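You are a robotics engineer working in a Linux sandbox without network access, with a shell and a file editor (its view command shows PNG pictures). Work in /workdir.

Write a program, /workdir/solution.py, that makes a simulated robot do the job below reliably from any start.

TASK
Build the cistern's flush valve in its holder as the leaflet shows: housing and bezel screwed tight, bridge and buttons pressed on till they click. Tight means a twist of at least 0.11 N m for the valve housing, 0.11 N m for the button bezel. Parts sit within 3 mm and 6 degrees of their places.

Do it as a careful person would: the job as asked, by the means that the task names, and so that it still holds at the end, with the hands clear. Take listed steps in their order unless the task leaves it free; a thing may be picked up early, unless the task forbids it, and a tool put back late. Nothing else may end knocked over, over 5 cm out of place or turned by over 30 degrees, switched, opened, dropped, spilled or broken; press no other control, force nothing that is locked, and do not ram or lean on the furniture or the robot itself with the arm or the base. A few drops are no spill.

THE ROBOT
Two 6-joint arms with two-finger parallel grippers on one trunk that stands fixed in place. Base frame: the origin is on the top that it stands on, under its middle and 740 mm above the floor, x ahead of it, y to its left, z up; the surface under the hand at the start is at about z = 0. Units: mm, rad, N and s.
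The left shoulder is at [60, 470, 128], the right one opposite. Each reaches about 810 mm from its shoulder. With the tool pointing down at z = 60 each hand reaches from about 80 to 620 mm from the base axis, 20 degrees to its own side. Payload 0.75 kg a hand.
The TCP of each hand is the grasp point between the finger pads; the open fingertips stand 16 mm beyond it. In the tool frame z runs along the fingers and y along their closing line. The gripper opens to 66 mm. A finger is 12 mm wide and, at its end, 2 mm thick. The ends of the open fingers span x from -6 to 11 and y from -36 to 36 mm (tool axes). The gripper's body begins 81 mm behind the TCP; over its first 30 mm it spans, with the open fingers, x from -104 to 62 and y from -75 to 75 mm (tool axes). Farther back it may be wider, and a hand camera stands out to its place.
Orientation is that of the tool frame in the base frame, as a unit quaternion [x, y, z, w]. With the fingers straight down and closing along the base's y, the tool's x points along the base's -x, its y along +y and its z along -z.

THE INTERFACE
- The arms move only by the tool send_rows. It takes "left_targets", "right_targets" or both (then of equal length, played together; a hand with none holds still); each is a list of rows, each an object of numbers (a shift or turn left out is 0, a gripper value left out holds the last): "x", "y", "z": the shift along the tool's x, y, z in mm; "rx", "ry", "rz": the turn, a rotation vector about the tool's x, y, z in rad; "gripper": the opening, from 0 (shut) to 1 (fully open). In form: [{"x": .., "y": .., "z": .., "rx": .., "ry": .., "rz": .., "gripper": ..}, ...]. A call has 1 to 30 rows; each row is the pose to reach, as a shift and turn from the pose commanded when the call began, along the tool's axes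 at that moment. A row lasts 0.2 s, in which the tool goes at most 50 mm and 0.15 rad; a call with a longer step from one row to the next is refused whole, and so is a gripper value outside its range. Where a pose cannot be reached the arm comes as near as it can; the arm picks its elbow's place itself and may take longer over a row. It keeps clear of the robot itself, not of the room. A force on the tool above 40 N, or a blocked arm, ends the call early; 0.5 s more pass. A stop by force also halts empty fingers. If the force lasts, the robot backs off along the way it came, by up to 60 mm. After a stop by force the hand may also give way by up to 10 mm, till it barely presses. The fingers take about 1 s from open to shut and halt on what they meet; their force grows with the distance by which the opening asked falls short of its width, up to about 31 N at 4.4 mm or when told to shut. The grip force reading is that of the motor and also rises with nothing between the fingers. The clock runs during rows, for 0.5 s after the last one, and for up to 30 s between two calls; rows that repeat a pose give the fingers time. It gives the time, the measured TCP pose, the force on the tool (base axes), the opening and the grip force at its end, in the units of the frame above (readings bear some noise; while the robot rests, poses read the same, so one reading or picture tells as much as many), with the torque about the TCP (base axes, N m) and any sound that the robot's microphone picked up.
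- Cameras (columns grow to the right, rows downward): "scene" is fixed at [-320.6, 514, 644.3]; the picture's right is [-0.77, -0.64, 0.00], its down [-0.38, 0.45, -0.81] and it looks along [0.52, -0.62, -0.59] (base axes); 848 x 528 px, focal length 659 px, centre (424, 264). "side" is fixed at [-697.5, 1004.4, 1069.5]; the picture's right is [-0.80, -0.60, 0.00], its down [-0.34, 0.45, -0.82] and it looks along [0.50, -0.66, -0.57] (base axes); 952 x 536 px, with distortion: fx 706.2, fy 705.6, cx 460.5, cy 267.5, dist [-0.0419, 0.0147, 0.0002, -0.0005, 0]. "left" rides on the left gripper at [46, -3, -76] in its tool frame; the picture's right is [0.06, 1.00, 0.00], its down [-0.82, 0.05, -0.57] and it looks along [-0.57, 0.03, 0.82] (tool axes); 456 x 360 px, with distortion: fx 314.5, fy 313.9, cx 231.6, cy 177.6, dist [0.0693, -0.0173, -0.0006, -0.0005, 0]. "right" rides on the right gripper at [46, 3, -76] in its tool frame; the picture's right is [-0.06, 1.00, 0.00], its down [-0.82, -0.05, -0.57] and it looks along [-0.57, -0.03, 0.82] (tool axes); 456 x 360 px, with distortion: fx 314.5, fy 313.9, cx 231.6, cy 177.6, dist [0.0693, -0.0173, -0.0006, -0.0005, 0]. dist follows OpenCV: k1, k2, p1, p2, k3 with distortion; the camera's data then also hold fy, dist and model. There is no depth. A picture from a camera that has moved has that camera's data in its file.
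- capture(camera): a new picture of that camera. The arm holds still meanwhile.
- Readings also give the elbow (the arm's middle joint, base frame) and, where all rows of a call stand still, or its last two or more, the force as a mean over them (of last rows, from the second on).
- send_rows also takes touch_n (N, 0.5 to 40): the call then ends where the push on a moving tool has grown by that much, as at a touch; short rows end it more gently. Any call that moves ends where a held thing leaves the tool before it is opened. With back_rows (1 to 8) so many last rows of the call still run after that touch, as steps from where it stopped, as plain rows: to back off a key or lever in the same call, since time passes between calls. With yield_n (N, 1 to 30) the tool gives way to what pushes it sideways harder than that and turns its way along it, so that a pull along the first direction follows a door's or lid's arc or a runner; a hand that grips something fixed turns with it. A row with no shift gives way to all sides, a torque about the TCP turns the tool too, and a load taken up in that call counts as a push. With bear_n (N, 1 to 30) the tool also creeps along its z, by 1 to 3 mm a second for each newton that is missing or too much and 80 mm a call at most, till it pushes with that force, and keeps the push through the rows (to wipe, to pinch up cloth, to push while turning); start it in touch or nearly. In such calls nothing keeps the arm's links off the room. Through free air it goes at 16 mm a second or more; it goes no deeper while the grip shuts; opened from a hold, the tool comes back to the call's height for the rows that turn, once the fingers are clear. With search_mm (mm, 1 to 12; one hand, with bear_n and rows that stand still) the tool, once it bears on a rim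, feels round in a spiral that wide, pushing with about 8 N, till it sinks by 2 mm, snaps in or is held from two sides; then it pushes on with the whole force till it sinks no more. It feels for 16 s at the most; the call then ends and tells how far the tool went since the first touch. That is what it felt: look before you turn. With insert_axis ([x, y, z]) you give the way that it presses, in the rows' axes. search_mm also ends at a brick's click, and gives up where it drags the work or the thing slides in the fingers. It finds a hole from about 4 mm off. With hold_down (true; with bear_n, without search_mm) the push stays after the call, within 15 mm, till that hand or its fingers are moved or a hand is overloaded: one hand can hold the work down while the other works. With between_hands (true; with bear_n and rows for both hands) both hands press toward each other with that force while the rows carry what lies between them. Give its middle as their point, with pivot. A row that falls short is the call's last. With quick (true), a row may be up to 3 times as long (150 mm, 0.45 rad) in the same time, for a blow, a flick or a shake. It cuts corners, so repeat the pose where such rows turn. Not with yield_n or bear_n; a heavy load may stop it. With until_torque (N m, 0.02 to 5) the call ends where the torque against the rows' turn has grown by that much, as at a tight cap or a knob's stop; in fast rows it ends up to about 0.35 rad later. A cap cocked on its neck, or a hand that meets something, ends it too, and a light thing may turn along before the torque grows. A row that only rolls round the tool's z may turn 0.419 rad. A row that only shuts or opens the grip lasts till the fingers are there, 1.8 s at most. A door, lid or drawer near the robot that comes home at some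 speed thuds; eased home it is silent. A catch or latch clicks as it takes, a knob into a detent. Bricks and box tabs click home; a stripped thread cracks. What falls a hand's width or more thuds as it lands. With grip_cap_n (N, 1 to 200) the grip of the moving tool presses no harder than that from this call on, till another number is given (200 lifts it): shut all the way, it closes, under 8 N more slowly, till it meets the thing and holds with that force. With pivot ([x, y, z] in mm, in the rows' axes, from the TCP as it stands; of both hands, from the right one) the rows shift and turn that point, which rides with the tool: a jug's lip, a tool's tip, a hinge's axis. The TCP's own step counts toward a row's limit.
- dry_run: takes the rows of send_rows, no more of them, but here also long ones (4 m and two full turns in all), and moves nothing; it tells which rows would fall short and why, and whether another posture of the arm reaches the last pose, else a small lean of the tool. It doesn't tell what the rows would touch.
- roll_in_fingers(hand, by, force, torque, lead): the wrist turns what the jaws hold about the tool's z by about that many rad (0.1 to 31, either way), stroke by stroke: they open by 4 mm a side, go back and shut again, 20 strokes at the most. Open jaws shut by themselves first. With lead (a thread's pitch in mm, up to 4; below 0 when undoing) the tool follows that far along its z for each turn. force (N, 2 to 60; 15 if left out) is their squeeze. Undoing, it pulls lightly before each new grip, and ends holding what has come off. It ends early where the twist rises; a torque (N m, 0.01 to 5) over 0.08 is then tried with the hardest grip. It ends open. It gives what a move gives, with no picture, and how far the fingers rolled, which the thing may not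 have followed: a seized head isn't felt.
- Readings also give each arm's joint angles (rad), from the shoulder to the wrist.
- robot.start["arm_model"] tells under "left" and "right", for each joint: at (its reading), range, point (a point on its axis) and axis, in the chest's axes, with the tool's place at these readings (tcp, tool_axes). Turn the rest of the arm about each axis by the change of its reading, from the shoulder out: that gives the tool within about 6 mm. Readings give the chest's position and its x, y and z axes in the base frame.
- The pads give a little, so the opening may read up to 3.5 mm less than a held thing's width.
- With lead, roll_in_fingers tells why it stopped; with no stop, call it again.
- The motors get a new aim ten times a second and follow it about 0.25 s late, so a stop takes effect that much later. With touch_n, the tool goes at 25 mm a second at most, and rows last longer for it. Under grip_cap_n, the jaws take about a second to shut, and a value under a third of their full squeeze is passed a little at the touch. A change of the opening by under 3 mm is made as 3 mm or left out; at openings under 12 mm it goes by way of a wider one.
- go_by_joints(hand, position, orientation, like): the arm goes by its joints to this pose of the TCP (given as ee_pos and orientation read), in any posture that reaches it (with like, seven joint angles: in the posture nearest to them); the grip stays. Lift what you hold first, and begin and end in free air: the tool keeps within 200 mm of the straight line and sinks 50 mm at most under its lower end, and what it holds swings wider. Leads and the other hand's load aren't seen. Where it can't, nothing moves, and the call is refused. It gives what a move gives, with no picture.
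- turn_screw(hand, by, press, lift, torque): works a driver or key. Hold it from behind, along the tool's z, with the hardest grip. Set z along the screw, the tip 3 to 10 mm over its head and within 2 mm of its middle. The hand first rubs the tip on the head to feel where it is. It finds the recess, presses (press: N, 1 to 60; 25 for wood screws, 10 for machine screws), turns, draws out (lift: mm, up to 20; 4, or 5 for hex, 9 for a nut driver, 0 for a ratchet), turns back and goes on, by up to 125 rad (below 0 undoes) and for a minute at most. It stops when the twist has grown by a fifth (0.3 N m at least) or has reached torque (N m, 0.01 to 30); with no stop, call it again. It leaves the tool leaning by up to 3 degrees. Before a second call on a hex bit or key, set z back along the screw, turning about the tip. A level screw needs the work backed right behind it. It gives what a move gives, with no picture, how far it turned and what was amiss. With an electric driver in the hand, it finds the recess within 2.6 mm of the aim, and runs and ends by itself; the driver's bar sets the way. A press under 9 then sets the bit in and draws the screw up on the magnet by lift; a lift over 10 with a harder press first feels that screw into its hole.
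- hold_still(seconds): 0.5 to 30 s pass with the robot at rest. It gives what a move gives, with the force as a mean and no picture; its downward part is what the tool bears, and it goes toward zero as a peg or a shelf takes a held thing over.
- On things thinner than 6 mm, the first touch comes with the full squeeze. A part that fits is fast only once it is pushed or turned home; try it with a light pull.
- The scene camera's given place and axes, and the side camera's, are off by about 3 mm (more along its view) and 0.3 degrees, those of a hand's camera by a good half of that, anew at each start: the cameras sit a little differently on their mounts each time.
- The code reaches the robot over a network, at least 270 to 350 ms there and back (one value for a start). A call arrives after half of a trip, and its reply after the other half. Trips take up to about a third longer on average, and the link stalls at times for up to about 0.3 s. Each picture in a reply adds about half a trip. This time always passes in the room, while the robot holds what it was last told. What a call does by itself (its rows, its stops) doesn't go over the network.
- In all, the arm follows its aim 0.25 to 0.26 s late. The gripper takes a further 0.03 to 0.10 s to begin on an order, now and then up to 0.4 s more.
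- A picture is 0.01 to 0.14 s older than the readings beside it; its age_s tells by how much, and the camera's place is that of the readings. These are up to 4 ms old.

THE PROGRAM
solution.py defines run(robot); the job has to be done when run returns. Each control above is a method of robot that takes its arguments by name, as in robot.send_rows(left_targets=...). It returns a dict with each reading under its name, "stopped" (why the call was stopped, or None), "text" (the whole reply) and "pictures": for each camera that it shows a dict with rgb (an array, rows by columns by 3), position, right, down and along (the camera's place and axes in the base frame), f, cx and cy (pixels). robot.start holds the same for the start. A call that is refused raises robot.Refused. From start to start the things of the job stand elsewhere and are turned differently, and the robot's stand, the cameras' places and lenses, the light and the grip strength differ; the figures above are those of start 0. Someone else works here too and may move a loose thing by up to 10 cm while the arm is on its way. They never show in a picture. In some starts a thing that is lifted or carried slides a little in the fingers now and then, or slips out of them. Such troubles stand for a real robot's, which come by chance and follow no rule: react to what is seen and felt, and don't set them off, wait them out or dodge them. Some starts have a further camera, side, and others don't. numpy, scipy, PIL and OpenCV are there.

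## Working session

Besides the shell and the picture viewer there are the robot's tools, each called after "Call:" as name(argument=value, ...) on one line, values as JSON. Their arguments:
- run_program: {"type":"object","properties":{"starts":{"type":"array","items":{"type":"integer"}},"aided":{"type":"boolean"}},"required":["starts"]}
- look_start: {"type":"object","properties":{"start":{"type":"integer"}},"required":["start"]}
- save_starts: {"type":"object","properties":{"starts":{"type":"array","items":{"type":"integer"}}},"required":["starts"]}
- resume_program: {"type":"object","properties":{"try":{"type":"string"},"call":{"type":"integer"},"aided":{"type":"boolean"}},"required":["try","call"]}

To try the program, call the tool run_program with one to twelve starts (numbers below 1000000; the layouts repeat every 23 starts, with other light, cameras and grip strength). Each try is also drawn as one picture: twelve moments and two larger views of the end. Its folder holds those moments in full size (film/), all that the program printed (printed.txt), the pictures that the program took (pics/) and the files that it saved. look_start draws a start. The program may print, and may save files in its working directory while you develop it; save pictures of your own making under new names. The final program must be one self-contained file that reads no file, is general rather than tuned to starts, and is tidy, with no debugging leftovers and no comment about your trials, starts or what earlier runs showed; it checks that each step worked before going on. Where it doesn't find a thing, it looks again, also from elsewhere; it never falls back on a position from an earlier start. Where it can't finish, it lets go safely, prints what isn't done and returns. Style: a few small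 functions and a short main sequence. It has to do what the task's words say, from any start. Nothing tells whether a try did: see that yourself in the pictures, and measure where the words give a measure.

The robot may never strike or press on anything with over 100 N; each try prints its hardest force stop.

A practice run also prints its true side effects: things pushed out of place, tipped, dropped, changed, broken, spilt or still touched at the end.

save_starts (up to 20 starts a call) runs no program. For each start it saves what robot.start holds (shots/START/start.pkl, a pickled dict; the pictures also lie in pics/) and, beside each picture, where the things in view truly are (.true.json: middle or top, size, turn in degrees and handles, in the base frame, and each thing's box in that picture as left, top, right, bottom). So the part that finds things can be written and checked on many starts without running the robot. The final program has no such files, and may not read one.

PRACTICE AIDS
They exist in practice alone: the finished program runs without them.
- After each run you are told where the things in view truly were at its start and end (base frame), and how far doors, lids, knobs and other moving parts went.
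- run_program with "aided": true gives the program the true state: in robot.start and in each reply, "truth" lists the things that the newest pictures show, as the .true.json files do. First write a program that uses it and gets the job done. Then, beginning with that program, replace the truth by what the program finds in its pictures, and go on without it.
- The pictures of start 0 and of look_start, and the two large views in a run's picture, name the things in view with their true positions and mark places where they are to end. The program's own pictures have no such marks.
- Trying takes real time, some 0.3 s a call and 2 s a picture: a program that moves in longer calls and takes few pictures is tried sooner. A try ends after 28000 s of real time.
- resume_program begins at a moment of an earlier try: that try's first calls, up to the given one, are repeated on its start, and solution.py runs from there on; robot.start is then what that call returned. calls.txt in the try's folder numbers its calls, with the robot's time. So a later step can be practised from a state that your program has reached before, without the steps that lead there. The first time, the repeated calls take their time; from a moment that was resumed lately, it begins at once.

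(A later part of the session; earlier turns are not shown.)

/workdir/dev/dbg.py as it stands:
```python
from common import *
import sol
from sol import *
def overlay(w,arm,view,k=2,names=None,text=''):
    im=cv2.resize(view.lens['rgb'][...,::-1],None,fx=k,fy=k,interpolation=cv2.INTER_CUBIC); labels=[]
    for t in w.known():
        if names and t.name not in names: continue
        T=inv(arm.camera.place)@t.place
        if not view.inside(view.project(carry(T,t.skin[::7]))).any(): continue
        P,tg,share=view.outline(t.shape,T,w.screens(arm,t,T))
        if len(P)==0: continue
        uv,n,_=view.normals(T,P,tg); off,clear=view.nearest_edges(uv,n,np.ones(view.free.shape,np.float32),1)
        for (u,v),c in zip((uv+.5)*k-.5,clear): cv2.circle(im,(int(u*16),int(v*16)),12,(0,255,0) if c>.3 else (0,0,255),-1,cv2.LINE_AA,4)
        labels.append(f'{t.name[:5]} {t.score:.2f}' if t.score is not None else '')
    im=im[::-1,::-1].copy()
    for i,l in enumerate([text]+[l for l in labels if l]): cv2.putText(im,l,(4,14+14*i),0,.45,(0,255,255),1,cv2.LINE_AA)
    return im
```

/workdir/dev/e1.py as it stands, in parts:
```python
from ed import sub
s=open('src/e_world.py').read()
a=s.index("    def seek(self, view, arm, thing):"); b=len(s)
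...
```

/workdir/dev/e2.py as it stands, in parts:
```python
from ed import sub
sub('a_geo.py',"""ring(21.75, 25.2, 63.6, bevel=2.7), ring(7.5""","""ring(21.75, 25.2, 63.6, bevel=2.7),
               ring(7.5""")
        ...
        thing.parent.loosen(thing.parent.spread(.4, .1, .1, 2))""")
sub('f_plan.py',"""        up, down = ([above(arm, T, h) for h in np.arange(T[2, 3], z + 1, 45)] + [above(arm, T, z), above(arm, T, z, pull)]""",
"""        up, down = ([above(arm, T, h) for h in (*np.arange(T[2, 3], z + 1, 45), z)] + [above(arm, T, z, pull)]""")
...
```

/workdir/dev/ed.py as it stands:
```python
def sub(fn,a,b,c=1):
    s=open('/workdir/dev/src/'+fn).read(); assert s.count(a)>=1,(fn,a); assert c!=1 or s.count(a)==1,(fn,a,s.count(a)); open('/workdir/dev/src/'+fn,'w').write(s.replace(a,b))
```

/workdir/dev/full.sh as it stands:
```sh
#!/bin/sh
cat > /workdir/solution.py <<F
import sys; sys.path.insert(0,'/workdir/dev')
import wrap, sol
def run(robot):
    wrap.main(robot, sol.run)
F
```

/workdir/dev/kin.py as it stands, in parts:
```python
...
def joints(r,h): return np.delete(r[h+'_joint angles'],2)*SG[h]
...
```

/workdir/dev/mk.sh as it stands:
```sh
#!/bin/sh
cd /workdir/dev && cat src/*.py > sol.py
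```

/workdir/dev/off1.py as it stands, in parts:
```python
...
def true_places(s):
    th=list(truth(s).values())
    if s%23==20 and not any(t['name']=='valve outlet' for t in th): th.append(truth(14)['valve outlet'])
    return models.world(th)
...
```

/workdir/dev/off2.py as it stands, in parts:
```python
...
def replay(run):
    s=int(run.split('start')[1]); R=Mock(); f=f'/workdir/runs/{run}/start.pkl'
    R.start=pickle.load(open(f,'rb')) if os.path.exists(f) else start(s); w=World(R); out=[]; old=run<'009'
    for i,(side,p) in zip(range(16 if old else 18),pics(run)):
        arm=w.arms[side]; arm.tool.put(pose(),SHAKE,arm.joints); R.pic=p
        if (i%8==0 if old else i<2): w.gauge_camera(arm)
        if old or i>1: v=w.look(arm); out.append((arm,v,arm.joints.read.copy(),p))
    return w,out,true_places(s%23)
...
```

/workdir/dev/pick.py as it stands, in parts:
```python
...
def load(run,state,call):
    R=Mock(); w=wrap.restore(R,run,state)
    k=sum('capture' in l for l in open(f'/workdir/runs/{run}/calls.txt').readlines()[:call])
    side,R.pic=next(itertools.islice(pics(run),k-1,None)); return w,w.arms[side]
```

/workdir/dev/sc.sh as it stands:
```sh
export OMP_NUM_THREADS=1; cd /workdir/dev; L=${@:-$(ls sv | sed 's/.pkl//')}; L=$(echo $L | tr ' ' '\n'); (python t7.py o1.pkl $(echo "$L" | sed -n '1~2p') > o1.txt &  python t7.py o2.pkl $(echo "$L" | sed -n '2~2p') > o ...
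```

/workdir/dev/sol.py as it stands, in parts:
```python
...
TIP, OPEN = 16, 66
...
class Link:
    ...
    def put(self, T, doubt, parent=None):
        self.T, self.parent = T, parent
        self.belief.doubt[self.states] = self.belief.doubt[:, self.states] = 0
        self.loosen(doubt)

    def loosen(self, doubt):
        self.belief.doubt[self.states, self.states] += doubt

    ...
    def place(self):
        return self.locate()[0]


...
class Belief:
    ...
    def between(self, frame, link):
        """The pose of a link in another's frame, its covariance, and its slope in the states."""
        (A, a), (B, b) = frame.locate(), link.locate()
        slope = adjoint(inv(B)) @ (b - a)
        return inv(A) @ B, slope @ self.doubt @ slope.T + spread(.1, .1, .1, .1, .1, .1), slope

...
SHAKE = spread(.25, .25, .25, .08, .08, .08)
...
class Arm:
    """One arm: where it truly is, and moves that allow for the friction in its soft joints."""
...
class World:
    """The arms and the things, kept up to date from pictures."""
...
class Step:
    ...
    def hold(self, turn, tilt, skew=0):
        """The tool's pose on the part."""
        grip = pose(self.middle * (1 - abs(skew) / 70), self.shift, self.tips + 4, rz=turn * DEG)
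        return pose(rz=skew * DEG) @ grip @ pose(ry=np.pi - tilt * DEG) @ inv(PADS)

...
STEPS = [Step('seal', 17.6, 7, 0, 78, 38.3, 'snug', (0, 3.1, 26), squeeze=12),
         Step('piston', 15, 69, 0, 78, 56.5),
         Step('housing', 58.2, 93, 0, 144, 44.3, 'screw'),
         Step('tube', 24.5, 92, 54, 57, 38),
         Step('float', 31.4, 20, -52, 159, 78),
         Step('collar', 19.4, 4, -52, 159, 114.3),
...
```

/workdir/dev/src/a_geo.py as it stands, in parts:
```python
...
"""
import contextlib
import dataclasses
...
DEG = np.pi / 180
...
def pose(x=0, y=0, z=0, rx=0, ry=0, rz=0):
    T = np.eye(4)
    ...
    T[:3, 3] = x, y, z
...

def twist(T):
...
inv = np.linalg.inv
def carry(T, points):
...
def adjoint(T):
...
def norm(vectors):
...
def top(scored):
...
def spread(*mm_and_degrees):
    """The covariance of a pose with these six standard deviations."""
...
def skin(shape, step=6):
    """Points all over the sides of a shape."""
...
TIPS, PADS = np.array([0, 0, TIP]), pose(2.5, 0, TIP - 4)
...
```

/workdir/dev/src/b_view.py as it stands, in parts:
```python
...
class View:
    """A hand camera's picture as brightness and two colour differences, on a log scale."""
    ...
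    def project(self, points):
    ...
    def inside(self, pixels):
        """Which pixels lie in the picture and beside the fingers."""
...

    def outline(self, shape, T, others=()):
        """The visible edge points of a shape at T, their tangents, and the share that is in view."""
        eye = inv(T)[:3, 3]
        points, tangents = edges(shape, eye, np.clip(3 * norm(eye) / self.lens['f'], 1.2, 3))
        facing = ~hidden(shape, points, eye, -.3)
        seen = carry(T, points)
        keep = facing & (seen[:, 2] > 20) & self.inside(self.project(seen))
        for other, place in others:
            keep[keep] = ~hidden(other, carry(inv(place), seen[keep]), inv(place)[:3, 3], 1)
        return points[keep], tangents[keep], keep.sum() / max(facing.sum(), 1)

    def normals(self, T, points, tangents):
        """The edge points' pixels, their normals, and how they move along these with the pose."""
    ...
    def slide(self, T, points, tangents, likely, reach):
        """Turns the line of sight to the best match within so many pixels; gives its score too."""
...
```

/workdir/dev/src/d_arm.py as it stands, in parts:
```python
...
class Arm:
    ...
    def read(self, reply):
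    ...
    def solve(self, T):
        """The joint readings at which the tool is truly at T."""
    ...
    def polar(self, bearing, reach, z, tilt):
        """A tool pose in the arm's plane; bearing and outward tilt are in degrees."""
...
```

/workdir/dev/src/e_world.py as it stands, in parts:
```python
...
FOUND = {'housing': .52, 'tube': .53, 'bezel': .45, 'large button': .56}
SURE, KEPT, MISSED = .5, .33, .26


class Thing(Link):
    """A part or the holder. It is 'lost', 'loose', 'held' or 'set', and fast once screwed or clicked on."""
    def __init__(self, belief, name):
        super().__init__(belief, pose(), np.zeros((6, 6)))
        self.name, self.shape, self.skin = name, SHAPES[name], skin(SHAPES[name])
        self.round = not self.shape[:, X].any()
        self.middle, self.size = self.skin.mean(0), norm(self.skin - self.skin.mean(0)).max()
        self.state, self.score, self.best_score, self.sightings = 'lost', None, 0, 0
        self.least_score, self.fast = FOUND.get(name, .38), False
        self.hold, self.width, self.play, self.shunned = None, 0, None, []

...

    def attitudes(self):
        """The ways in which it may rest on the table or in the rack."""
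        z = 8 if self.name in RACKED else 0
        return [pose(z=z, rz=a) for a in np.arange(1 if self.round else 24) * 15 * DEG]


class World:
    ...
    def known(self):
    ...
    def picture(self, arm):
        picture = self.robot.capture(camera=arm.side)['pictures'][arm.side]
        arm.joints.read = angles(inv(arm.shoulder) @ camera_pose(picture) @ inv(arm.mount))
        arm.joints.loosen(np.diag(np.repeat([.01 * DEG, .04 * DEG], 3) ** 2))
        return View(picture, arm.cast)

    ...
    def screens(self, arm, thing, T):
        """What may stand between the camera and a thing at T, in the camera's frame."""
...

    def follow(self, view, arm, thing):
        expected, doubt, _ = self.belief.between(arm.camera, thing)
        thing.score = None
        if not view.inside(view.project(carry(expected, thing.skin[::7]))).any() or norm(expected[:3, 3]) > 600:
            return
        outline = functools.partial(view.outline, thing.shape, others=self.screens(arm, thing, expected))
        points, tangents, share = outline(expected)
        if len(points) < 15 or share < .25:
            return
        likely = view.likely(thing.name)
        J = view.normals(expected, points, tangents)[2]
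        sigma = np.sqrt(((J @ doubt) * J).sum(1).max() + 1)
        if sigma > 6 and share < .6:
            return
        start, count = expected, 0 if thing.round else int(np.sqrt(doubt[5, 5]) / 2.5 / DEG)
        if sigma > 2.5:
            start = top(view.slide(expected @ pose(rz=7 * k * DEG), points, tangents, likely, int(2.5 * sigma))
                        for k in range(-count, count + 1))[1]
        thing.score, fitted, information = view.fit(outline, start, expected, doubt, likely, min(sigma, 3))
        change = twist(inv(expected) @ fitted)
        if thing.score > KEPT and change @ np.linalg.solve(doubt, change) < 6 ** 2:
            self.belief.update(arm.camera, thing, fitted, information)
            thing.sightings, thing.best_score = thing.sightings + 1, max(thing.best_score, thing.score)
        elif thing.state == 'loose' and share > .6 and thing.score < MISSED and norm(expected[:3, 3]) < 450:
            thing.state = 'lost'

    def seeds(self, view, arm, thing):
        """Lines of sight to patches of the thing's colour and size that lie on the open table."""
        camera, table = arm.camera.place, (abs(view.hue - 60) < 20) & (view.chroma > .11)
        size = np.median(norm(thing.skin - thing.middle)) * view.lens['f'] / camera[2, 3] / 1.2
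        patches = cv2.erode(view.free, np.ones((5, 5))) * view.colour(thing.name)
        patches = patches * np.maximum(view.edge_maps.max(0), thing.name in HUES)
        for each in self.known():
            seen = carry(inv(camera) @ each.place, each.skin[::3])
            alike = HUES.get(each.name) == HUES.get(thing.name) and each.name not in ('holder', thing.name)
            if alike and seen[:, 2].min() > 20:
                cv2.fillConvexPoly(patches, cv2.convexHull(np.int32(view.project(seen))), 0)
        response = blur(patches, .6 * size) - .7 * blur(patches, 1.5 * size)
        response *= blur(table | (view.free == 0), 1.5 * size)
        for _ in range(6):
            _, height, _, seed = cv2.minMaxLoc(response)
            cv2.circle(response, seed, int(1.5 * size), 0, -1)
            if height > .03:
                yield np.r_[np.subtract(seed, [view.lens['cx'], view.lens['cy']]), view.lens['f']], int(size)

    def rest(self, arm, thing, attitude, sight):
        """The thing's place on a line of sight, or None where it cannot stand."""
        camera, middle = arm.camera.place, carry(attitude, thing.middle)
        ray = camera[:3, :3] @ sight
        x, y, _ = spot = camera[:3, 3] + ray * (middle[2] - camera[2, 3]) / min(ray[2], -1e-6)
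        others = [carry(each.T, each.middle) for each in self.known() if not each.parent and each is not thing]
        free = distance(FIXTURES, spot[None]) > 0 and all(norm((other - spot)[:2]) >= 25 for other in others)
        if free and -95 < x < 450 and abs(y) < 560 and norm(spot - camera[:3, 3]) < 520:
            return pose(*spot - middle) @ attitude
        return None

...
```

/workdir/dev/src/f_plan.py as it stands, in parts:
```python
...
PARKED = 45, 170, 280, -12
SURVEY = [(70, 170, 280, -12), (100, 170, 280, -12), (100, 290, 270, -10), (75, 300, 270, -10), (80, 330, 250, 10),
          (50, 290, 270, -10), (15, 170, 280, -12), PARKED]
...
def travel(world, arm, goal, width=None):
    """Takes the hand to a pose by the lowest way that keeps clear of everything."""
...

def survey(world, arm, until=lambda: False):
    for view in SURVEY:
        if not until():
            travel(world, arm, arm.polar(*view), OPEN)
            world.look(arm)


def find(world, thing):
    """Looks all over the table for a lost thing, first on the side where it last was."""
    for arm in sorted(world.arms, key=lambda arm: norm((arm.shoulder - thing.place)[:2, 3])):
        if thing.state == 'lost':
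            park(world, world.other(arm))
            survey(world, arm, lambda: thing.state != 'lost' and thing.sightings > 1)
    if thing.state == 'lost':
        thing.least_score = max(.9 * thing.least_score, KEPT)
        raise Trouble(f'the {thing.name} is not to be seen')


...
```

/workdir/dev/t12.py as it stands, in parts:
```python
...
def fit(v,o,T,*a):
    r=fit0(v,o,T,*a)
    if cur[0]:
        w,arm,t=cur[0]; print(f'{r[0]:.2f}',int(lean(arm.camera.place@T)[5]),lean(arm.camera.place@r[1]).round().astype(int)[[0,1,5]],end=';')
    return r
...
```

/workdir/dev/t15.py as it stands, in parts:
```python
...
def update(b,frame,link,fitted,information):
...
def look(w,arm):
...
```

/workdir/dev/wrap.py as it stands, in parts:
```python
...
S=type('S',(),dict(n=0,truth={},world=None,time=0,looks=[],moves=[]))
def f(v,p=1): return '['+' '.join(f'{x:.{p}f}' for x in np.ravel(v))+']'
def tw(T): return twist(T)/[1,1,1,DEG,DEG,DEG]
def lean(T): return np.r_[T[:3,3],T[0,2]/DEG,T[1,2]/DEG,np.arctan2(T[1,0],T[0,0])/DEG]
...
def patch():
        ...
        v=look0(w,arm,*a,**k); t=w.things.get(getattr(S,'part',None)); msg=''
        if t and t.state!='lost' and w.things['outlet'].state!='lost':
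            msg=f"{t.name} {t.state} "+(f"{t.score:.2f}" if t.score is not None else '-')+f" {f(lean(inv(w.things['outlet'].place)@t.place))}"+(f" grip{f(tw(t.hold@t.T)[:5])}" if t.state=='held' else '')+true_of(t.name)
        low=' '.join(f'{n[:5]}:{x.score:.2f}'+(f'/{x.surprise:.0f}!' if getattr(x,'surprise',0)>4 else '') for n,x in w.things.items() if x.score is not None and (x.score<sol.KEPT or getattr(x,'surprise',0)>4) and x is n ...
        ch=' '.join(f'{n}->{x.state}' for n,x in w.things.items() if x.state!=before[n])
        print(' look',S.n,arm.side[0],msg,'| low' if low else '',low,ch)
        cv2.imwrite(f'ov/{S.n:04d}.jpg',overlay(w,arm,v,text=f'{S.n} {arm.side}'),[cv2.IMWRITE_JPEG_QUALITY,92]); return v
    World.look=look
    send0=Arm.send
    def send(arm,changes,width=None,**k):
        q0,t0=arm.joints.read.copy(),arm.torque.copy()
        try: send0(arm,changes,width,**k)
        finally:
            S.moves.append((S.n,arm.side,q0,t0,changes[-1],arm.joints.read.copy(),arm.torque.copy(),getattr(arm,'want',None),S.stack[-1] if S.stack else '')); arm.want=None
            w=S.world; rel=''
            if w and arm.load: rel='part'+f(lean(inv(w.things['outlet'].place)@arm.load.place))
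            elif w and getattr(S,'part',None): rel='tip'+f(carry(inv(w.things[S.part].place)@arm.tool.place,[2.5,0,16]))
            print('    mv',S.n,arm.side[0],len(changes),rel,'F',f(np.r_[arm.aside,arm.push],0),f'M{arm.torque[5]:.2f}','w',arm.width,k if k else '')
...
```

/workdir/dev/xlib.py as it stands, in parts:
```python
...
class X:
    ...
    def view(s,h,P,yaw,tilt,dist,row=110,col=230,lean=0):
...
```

View /workdir/dev/m.png

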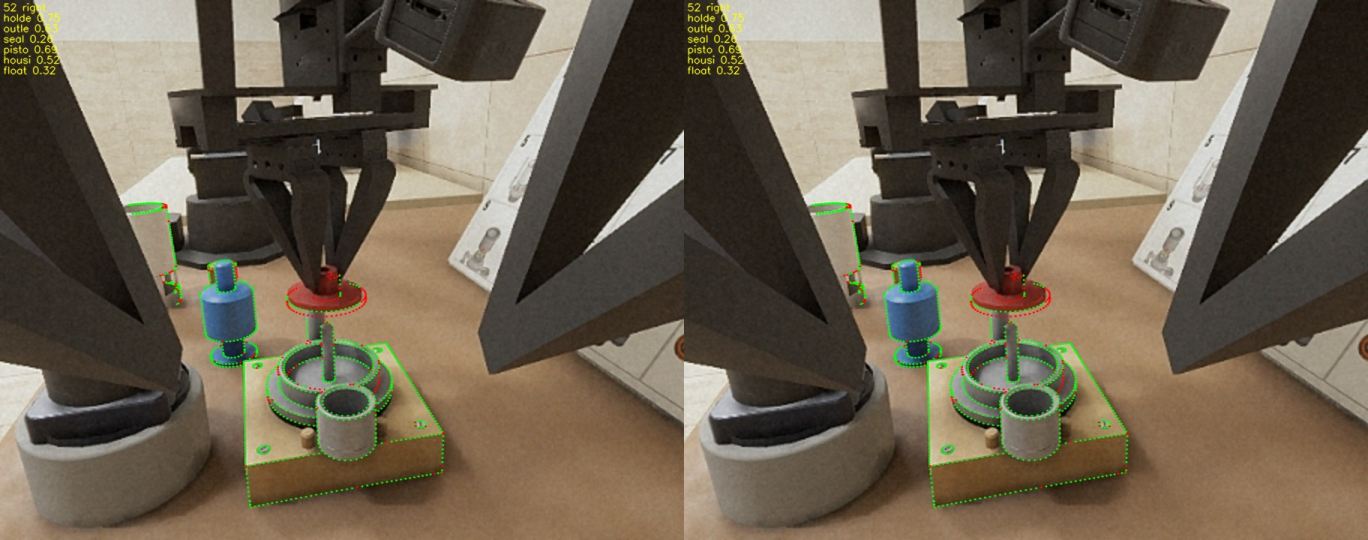

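```bash
cd /workdir/dev; cat > e5.py <<'E'
from ed import sub
s=open('src/e_world.py').read()
a=s.index("    def follow(self, view, arm, thing):"); b=s.index("    def seeds(self")
new='''    def match(self, view, arm, thing):
        """Fits a thing about where it is expected; None where too little of it is in view."""
        expected, doubt, _ = self.belief.between(arm.camera, thing)
        if not view.inside(view.project(carry(expected, thing.skin[::7]))).any() or norm(expected[:3, 3]) > 600:
            return None
        outline = functools.partial(view.outline, thing.shape, others=self.screens(arm, thing, expected))
        points, tangents, share = outline(expected)
        if len(points) < 15 or share < .25:
            return None
        likely = view.likely(thing.name)
        J = view.normals(expected, points, tangents)[2]
        sigma = np.sqrt(((J @ doubt) * J).sum(1).max() + 1)
        if sigma > 6 and share < .6:
            return None
        fits, count = [], 0 if thing.round else int(np.sqrt(doubt[5, 5]) / 2.5 / DEG)
        for squash in thing.squashes():
            start, squashed = expected, functools.partial(outline, squash=squash)
            if sigma > 2.5:
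                start = top(view.slide(expected @ pose(rz=7 * k * DEG), *squashed(expected)[:2], likely, int(2.5 * sigma))
                            for k in range(-count, count + 1))[1]
            fits.append(view.fit(squashed, start, expected, doubt, likely, min(sigma, 3)))
        change = twist(inv(expected) @ top(fits)[1])
        plausible = change @ np.linalg.solve(doubt, change) < 6 ** 2
        return Match(*top(fits), plausible, in_full_view=share > .6 and norm(expected[:3, 3]) < 450)

    def rematch(self, view, arm, thing, poor):
        """Tries whether a thing fits much better if it and the arm are farther off than was thought."""
        doubt = self.belief.doubt.copy()
        thing.loosen(thing.spread(3.5, .3, .2, 2))
        arm.joints.loosen(100 * DRIFT)
        if (wider := self.match(view, arm, thing)) and wider.score > max(poor.score, KEPT) + .12:
            return wider
        self.belief.doubt = doubt
        return poor

    def follow(self, view, arm, thing):
        """Updates a known thing from the picture; a loose one that is plainly not there is lost."""
        match = self.match(view, arm, thing)
        if match and match.score < SURE and not thing.parent:
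            match = self.rematch(view, arm, thing, match)
        thing.score = match.score if match else None
        if match and match.score > KEPT and match.plausible:
            self.belief.update(arm.camera, thing, match.T, match.information)
            thing.sightings, thing.best_score = thing.sightings + 1, max(thing.best_score, match.score)
        elif match and match.score < MISSED and match.in_full_view and thing.state == 'loose':
            thing.state = 'lost'

'''
open('src/e_world.py','w').write(s[:a]+new+s[b:])
sub('e_world.py',"SURE, KEPT, MISSED = .5, .33, .26\n","""SURE, KEPT, MISSED = .5, .33, .26
DRIFT = np.diag(np.repeat([.01 * DEG, .04 * DEG], 3) ** 2)
Match = collections.namedtuple('Match', 'score T information plausible in_full_view')
""")
sub('e_world.py',"arm.joints.loosen(np.diag(np.repeat([.01 * DEG, .04 * DEG], 3) ** 2))","arm.joints.loosen(DRIFT)")
sub('a_geo.py',"import contextlib","import collections\nimport contextlib")
sub('e_world.py',"""        others = [carry(each.T, each.middle) for each in self.known() if not each.parent and each is not thing]
""","""        others = [carry(each.T, each.middle) for each in self.known()
                  if not each.parent and each.name not in (thing.name, 'holder')]
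""")
sub('e_world.py','''    def attitudes(self):''','''    def squashes(self):
        """The ways in which it may be deformed: the fingers can press the rubber seal oval."""
        if self.name != 'seal' or self.state != 'held':
            return [pose()]
        across = np.r_[self.T[1, :3], 0]
        return [pose() - share * np.outer(across, across) for share in np.arange(0, .22, .03)]

    def attitudes(self):''')
sub('b_view.py','''    def outline(self, shape, T, others=()):''','''    def outline(self, shape, T, others=(), squash=pose()):''')
sub('b_view.py',"eye = inv(T)[:3, 3]","eye = inv(T @ squash)[:3, 3]")
sub('b_view.py',"""        seen = carry(T, points)
        keep""","""        points, tangents = carry(squash, points), carry(squash, tangents)
        seen = carry(T, points)
        keep""")
E
python e5.py; sh mk.sh; cat > t16.py <<'E'
"""held seal"""
from pick import *
fit0=View.fit; L=[]
def fit(v,o,*a):
    r=fit0(v,o,*a); L.append(round(float(r[0]),2)); return r
View.fit=fit
for run in ['037_start162','038_start86','038_start106','038_start60','038_start124']:
    log=open(f'../runs/{run}/log.txt').read().split('\n')
    looks=[l for l in log if l.startswith(' look') and 'seal held' in l]
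    state=max(int(l.split('#')[1].split()[0]) for l in log if l.startswith('> fit'))
    w,a=load(run,state,int(looks[0].split()[1])); t=w.things['seal']; t.hold=STEPS[0].hold(0,0); lever=adjoint(t.hold@PADS)
    t.play=lever@spread(1.5,.3,1.5,.5,2,.1)@lever.T; t.put(inv(t.hold),t.play,a.tool); t.state='held'; a.width=16; print(run)
    for l in looks:
        w2,b=load(run,state,int(l.split()[1])); w.robot.pic=w2.robot.pic; arm=w.arms[b.side=='right']
        if arm is a: t.loosen(t.play)
        arm.tool.put(pose(),SHAKE,arm.joints); v=w.look(arm); L.clear(); w.match(v,arm,t)
        print(' ',arm.side[0],round(t.score,2),L,wrap.lean(inv(w.things['outlet'].place)@t.place)[:5],l[l.index('true'):][:28])
E
export OMP_NUM_THREADS=1; python t15.py 038_start122 > o1.txt & python t16.py; wait; cat o1.txt
```

```text
037_start162
  l 0.63 [0.27, 0.3, 0.34, 0.38, 0.49, 0.63, 0.4, 0.34] [-149.   104.9   47.2    0.3   -0.1] true[-147 105] z[47 65] tilt
  l 0.66 [0.34, 0.37, 0.41, 0.49, 0.67, 0.47, 0.36, 0.34] [-148.8  105.1   46.6    0.    -0. ] true[-147 105] z[47 65] tilt
  l 0.57 [0.31, 0.32, 0.35, 0.48, 0.57, 0.42, 0.33, 0.29] [-2.7 -3.  98.2  0.5  0.4] true[-1 -3] z[97 115] tilt 0
  r 0.63 [0.34, 0.4, 0.5, 0.59, 0.64, 0.62, 0.52, 0.45] [-2.6 -3.  97.8  0.6  0.2] true[-1 -3] z[97 115] tilt 0
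  l 0.61 [0.32, 0.35, 0.38, 0.44, 0.61, 0.49, 0.34, 0.28] [-1.  -0.7 86.7  0.1  0.2] true[-0 -1] z[87 105] tilt 0
  r 0.64 [0.37, 0.43, 0.52, 0.61, 0.66, 0.64, 0.55, 0.44] [-1.1 -0.9 87.   0.   0.2] true[-0 -1] z[87 105] tilt 0
038_start86
  l 0.64 [0.36, 0.39, 0.5, 0.67, 0.45, 0.36, 0.35, 0.32] [-171.7   11.5   46.2    0.7    0.3] true[-171 11] z[46 64] tilt 
  l 0.6 [0.34, 0.35, 0.47, 0.6, 0.46, 0.33, 0.29, 0.28] [-2.1 -0.1 96.4  0.2 -0.2] true[-1 0] z[96 114] tilt 0 
  r 0.73 [0.43, 0.53, 0.64, 0.73, 0.72, 0.61, 0.48, 0.4] [-2.1 -0.1 96.4  0.2 -0.2] true[-1 0] z[96 114] tilt 0 
  l 0.59 [0.33, 0.34, 0.47, 0.59, 0.45, 0.33, 0.3, 0.27] [-1.5 -0.1 91.   0.3 -0.2] true[-1 0] z[90 108] tilt 0 
  r 0.75 [0.45, 0.58, 0.69, 0.75, 0.7, 0.58, 0.47, 0.4] [-1.4 -0.1 90.9  0.4 -0.2] true[-1 0] z[90 108] tilt 0 
038_start106
  l 0.65 [0.4, 0.46, 0.65, 0.5, 0.37, 0.32, 0.3, 0.27] [-147.3   14.3   47.    -0.4    0.2] true[-147 14] z[47 66] tilt 
  l 0.57 [0.3, 0.32, 0.46, 0.58, 0.44, 0.32, 0.28, 0.25] [-3.1  0.1 95.2  1.7 -0.4] true[-2 0] z[93 113] tilt 2 
  r 0.71 [0.47, 0.57, 0.67, 0.71, 0.66, 0.53, 0.43, 0.38] [-3.   0.1 94.9  1.8 -0.6] true[-2 0] z[93 113] tilt 2 
  l 0.58 [0.3, 0.32, 0.45, 0.59, 0.4, 0.31, 0.29, 0.29] [-1.6 -1.7 93.4  2.   0.1] true[-0 -2] z[91 111] tilt 1
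  r 0.67 [0.46, 0.56, 0.66, 0.68, 0.62, 0.5, 0.4, 0.36] [-1.4 -1.6 93.   2.1 -0. ] true[-0 -2] z[91 111] tilt 1
038_start60
  l 0.7 [0.43, 0.53, 0.7, 0.48, 0.36, 0.35, 0.33, 0.3] [-149.8   13.4   47.6    0.2    0.1] true[-149 13] z[47 65] tilt 
  l 0.6 [0.45, 0.61, 0.5, 0.34, 0.31, 0.29, 0.27, 0.26] [-0.3 -0.8 97.6  1.1  0.8] true[1 -1] z[96 116] tilt 1 
  r 0.74 [0.66, 0.74, 0.73, 0.63, 0.51, 0.43, 0.38, 0.36] [-0.3 -0.8 97.5  1.1  0.8] true[1 -1] z[96 116] tilt 1 
  l 0.62 [0.47, 0.62, 0.49, 0.33, 0.3, 0.28, 0.26, 0.24] [-1.4  0.7 88.9  1.   0.4] true[-0 1] z[87 106] tilt 1 
  r 0.72 [0.67, 0.73, 0.7, 0.59, 0.48, 0.41, 0.37, 0.34] [-1.3  0.8 88.5  1.2  0.3] true[-0 1] z[87 106] tilt 1 
038_start124
  l 0.66 [0.66, 0.49, 0.37, 0.35, 0.33, 0.31, 0.29, 0.28] [-118.6   78.2   46.9   -0.3   -0.2] true[-118 78] z[46 65] tilt 
  l 0.64 [0.64, 0.51, 0.39, 0.33, 0.32, 0.28, 0.28, 0.27] [-0.4 -2.5 94.   0.2 -0.5] true[-0 -3] z[93 112] tilt 0
  r 0.67 [0.66, 0.66, 0.58, 0.47, 0.39, 0.36, 0.34, 0.32] [-0.4 -2.5 94.   0.2 -0.5] true[-0 -3] z[93 112] tilt 0
  l 0.64 [0.64, 0.51, 0.38, 0.34, 0.32, 0.29, 0.28, 0.27] [-0.  -1.2 88.   0.2 -0.5] true[-0 -1] z[87 106] tilt 0
  r 0.67 [0.66, 0.68, 0.59, 0.48, 0.4, 0.35, 0.31, 0.28] [ 0.  -1.2 87.9  0.2 -0.6] true[-0 -1] z[87 106] tilt 0
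038_start122
l [ 0.  -0.1 -0.1 -1.6 -1.9 -1.9] hold0.59/3 outl0.41/1 seal0.64/0 pist0.51/2 floa0.66/1 cam 0.7 [ 0.5  1.4 -0.3]
l [ 0.3 -1.  -0.1 -3.7 -1.4 -1.3] hold0.59/1 outl0.55/2 seal0.70/3 pist0.62/3 hous0.69/2
l [ 0.5 -0.9 -0.1 -3.5 -1.6 -0.2] hold0.71/1 outl0.58/1 seal0.77/1 pist0.75/2 floa0.72/2
l [ 0.6 -0.7 -0.  -3.7 -1.5  0.3] hold0.69/0 outl0.57/2 seal0.73/1 pist0.66/1 floa0.69/0 firs0.56/0 seco0.47/0
l [ 0.7 -0.7 -0.1 -3.7 -1.5  0.5] hold0.70/1 outl0.60/1 firs0.53/0 seco0.47/0
l [ 0.6 -0.7 -0.1 -3.7 -1.5  0.4] seal0.80/1 floa0.74/1 coll0.78/0
l [ 0.6 -0.7 -0.1 -3.7 -1.5  0.4] 
l [ 0.6 -0.7 -0.1 -3.7 -1.5  0.5] pist0.73/1 floa0.77/0 coll0.70/1
r [-0.1 -0.  -0.1  1.   0.4 -0.2] hold0.77/1 outl0.60/1 seal0.76/1 tube0.69/1 firs0.51/0 seco0.54/0 larg0.84/1 smal0.79/1
r [-0.1 -0.3 -0.1  1.   0.9 -0.2] hold0.70/1 outl0.62/1 seal0.77/0 tube0.72/0 brid0.59/1 larg0.76/1
r [-0.3 -0.4 -0.1  1.   1.  -0.5] hold0.71/1 outl0.63/1 seal0.74/0 pist0.70/1 floa0.68/1 brid0.64/1 firs0.59/0 seco0.64/0
r [-0.2 -0.4 -0.1  1.   1.  -0.4] hold0.78/0 outl0.66/1 seal0.75/1 pist0.72/0 tube0.64/1 floa0.73/0 brid0.62/1 firs0.64/0 seco0.56/0
r [-0.2 -0.4 -0.2  1.   1.1 -0.4] hold0.77/1 outl0.66/1 seal0.73/0 pist0.70/0 floa0.70/0 coll0.57/0
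r [-0.3 -0.3 -0.2  1.   1.1 -0.5] tube0.80/1 firs0.55/0 seco0.43/0 beze0.68/0
r [-0.3 -0.4 -0.2  1.   1.2 -0.5] tube0.90/1 beze0.71/1 smal0.63/1
r [-0.3 -0.4 -0.2  1.   1.1 -0.5] tube0.79/1 beze0.69/1 larg0.75/1 smal0.79/0
```

```bash
cd /workdir/dev; awk 'length>120 {print FILENAME":"FNR": "$0}' src/*.py; python - <<'E'
from ed import sub
sub('e_world.py',"""                start = top(view.slide(expected @ pose(rz=7 * k * DEG), *squashed(expected)[:2], likely, int(2.5 * sigma))
""","""                points, tangents, _ = squashed(expected)
                start = top(view.slide(expected @ pose(rz=7 * k * DEG), points, tangents, likely, int(2.5 * sigma))
""")
E
sh mk.sh; sh sc.sh > sc.txt 2>&1; cut -c1-150 sc.txt | grep -v ' true '
```

```text
src/e_world.py:141:                 start = top(view.slide(expected @ pose(rz=7 * k * DEG), *squashed(expected)[:2], likely, int(2.5 * sigma))
008_start1 [0.78, 0.65, 0.66, 0.75, 0.71] 
008_start14 [0.77, 0.68, 0.66, 0.76, 0.81] 
008_start20 [0.8, 0.66, 0.62, 0.76, 0.73] 
008_start3 [0.82, 0.61, 0.57, 0.77, 0.74] 
008_start6 [0.8, 0.63, 0.6, 0.7, 0.77] 
027_start1 [0.77, 0.67, 0.65, 0.74, 0.69] 
027_start3 [0.83, 0.6, 0.56, 0.76, 0.75] 
028_start46 [0.77, 0.64, 0.56, 0.65, 0.76] 
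028_start52 [0.81, 0.66, 0.64, 0.73, 0.73] 
028_start54 [0.74, 0.65, 0.69, 0.79, 0.73] 
028_start58 [0.76, 0.62, 0.63, 0.76, 0.79] housi:1[0,-1,0]
028_start60 [0.81, 0.66, 0.65, 0.74, 0.78] 
028_start66 [0.77, 0.65, 0.62, 0.75, 0.77] 
008_start10 [0.78, 0.56, 0.53, 0.7, 0.67] 
008_start2 [0.77, 0.64, 0.63, 0.77, 0.8] small:1[-1,-1,0]
008_start21 [0.75, 0.58, 0.49, 0.63, 0.64] small:1[0,1,0]
008_start4 [0.75, 0.65, 0.63, 0.77, 0.71] small:1[-3,0,0]
008_start8 [0.73, 0.61, 0.6, 0.75, 0.63] 
027_start2 [0.77, 0.64, 0.66, 0.76, 0.86] small:1[0,1,0]
027_start8 [0.73, 0.62, 0.64, 0.75, 0.59] 
028_start51 [0.73, 0.62, 0.62, 0.75, 0.78] 
028_start53 [0.76, 0.64, 0.61, 0.8, 0.77] housi:1[4,0,0]
028_start56 [0.8, 0.64, 0.65, 0.82, 0.68] housi:0LOST colla:1[-4,-1,0]
028_start59 [0.76, 0.64, 0.63, 0.79, 0.71] 
028_start65 [0.71, 0.58, 0.57, 0.71, 0.77] small:1[0,-2,0]
028_start67 [0.8, 0.67, 0.65, 0.81, 0.65] small:1[2,0,0]
```

```bash
cd /workdir/dev; cat > t17.py <<'E'
import sys
from off2 import *
from wrap import lean
fit0=View.fit; seek0=World.seek; cur=[None]; ims=[]
run,name=sys.argv[1:3]; W=true_places(int(run.split('start')[1])%23); P=[T for n,T in W if name.split()[0] in n][0]
def seek(w,view,arm,thing):
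    if thing.name==name:
        T=inv(arm.camera.place)@P; share=view.outline(thing.shape,T)[2]
        if share>.3:
            ims.append(view.lens['rgb'][...,::-1]); cur[0]=(w,arm,thing); print('\nseek',arm.side,thing.state,round(share,2),view.project(carry(T,thing.middle[None])).round(),[((s[:2]+[231,177]).round().tolist(),r) for s,r in w.seeds(view,arm,thing)][:4],end=' ')
    try: seek0(w,view,arm,thing)
    finally: cur[0]=None
def fit(v,o,T,*a):
    r=fit0(v,o,T,*a)
    if cur[0]:
        w,arm,t=cur[0]; print(f'{r[0]:.2f}',lean(arm.camera.place@r[1]).round().astype(int)[[0,1]],end=';')
    return r
World.seek=seek; View.fit=fit
replay(run); cv2.imwrite('m.png',np.hstack(ims[-3:]))
E
export OMP_NUM_THREADS=1; python t17.py 028_start58 housing > o1.txt; python t17.py 028_start56 housing; cat o1.txt
```

```text
seek left lost 1.0 [[239. 306.]] [([386.0, 69.0], 33), ([431.0, -1.0], 33), ([-1.0, 70.0], 33), ([66.0, 70.0], 33)] 0.17 [282 103];
seek left lost 1.0 [[240. 308.]] [([-1.0, 69.0], 33), ([67.0, 71.0], 33), ([135.0, 269.0], 33), ([248.0, 358.0], 33)] 
seek right lost 0.88 [[57. 67.]] [([116.0, 61.0], 28), ([454.0, 74.0], 28), ([313.0, 230.0], 28), ([258.0, -1.0], 28)] 0.27 [ 139 -132];0.08 [ 240 -370];
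seek left lost 0.55 [[96.  6.]] [([299.0, -1.0], 28), ([119.0, -1.0], 28), ([165.0, 40.0], 28), ([98.0, 268.0], 28)] 0.33 [  3 309];0.18 [ 15 315];0.15 [54 27];
seek left lost 1.0 [[190.  85.]] [([207.0, 87.0], 28), ([166.0, 74.0], 28), ([285.0, -1.0], 28), ([176.0, 117.0], 28)] 0.67 [-16 305];0.67 [-16 305];0.67 [-16 305];
seek right loose 0.64 [[373. 266.]] [([390.0, 67.0], 32), ([328.0, 56.0], 32), ([330.0, 257.0], 32), ([370.0, 306.0], 32)] 0.16 [155  -5];
```

View /workdir/dev/m.png

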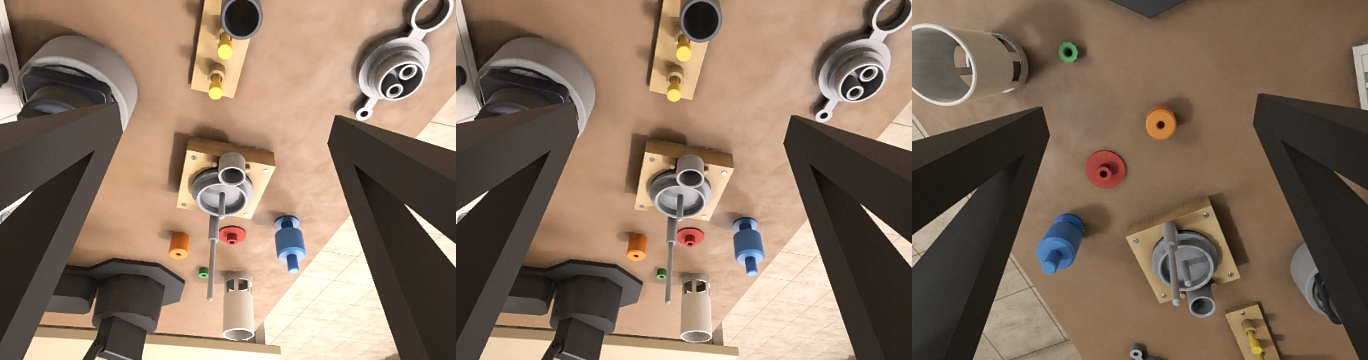

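```bash
cd /workdir/dev; cat > e6.py <<'E'
from ed import sub
sub('f_plan.py','''def survey(world, arm, until=lambda: False):
    for view in SURVEY:
        if not until():
            travel(world, arm, arm.polar(*view), OPEN)
''','''def survey(world, arm, short=0, until=lambda: False):
    """Looks at the table from a round of viewpoints, stopping short of each by this share of the way."""
    for last, view in itertools.pairwise(np.array([PARKED, *SURVEY])):
        if not until():
            travel(world, arm, arm.polar(*view + short * (last - view)), OPEN)
''')
sub('f_plan.py','''first on the side where it last was."""''','''first on the side where it last was and each time from elsewhere."""''')
sub('f_plan.py',"survey(world, arm, lambda: thing","survey(world, arm, .4 * thing.searches % 1, lambda: thing")
sub('f_plan.py',"        thing.least_score = max(.9 * thing.least_score, KEPT)\n","        thing.searches, thing.least_score = thing.searches + 1, max(.9 * thing.least_score, KEPT)\n")
sub('e_world.py',"self.least_score, self.fast = FOUND.get(name, .38), False","self.searches, self.least_score, self.fast = 0, FOUND.get(name, .38), False")
s=open('wrap.py').read()
if 'rematch0' not in s:
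    s=s.replace("    send0=Arm.send\n","""    rematch0=World.rematch
    def rematch(w,view,arm,t,poor):
        r=rematch0(w,view,arm,t,poor)
        if r is not poor: print('  HEAL',S.n,arm.side[0],t.name,round(poor.score,2),round(r.score,2),f(tw(inv(poor.T)@r.T)))
        return r
    World.rematch=rematch
    send0=Arm.send
""")
    open('wrap.py','w').write(s)
E
python e6.py; sh mk.sh; awk 'length>120 {print FILENAME":"FNR": "$0}' src/*.py; cp -r src src_039; sh full.sh; python -c "import wrap"
```

```text
(no output)
```

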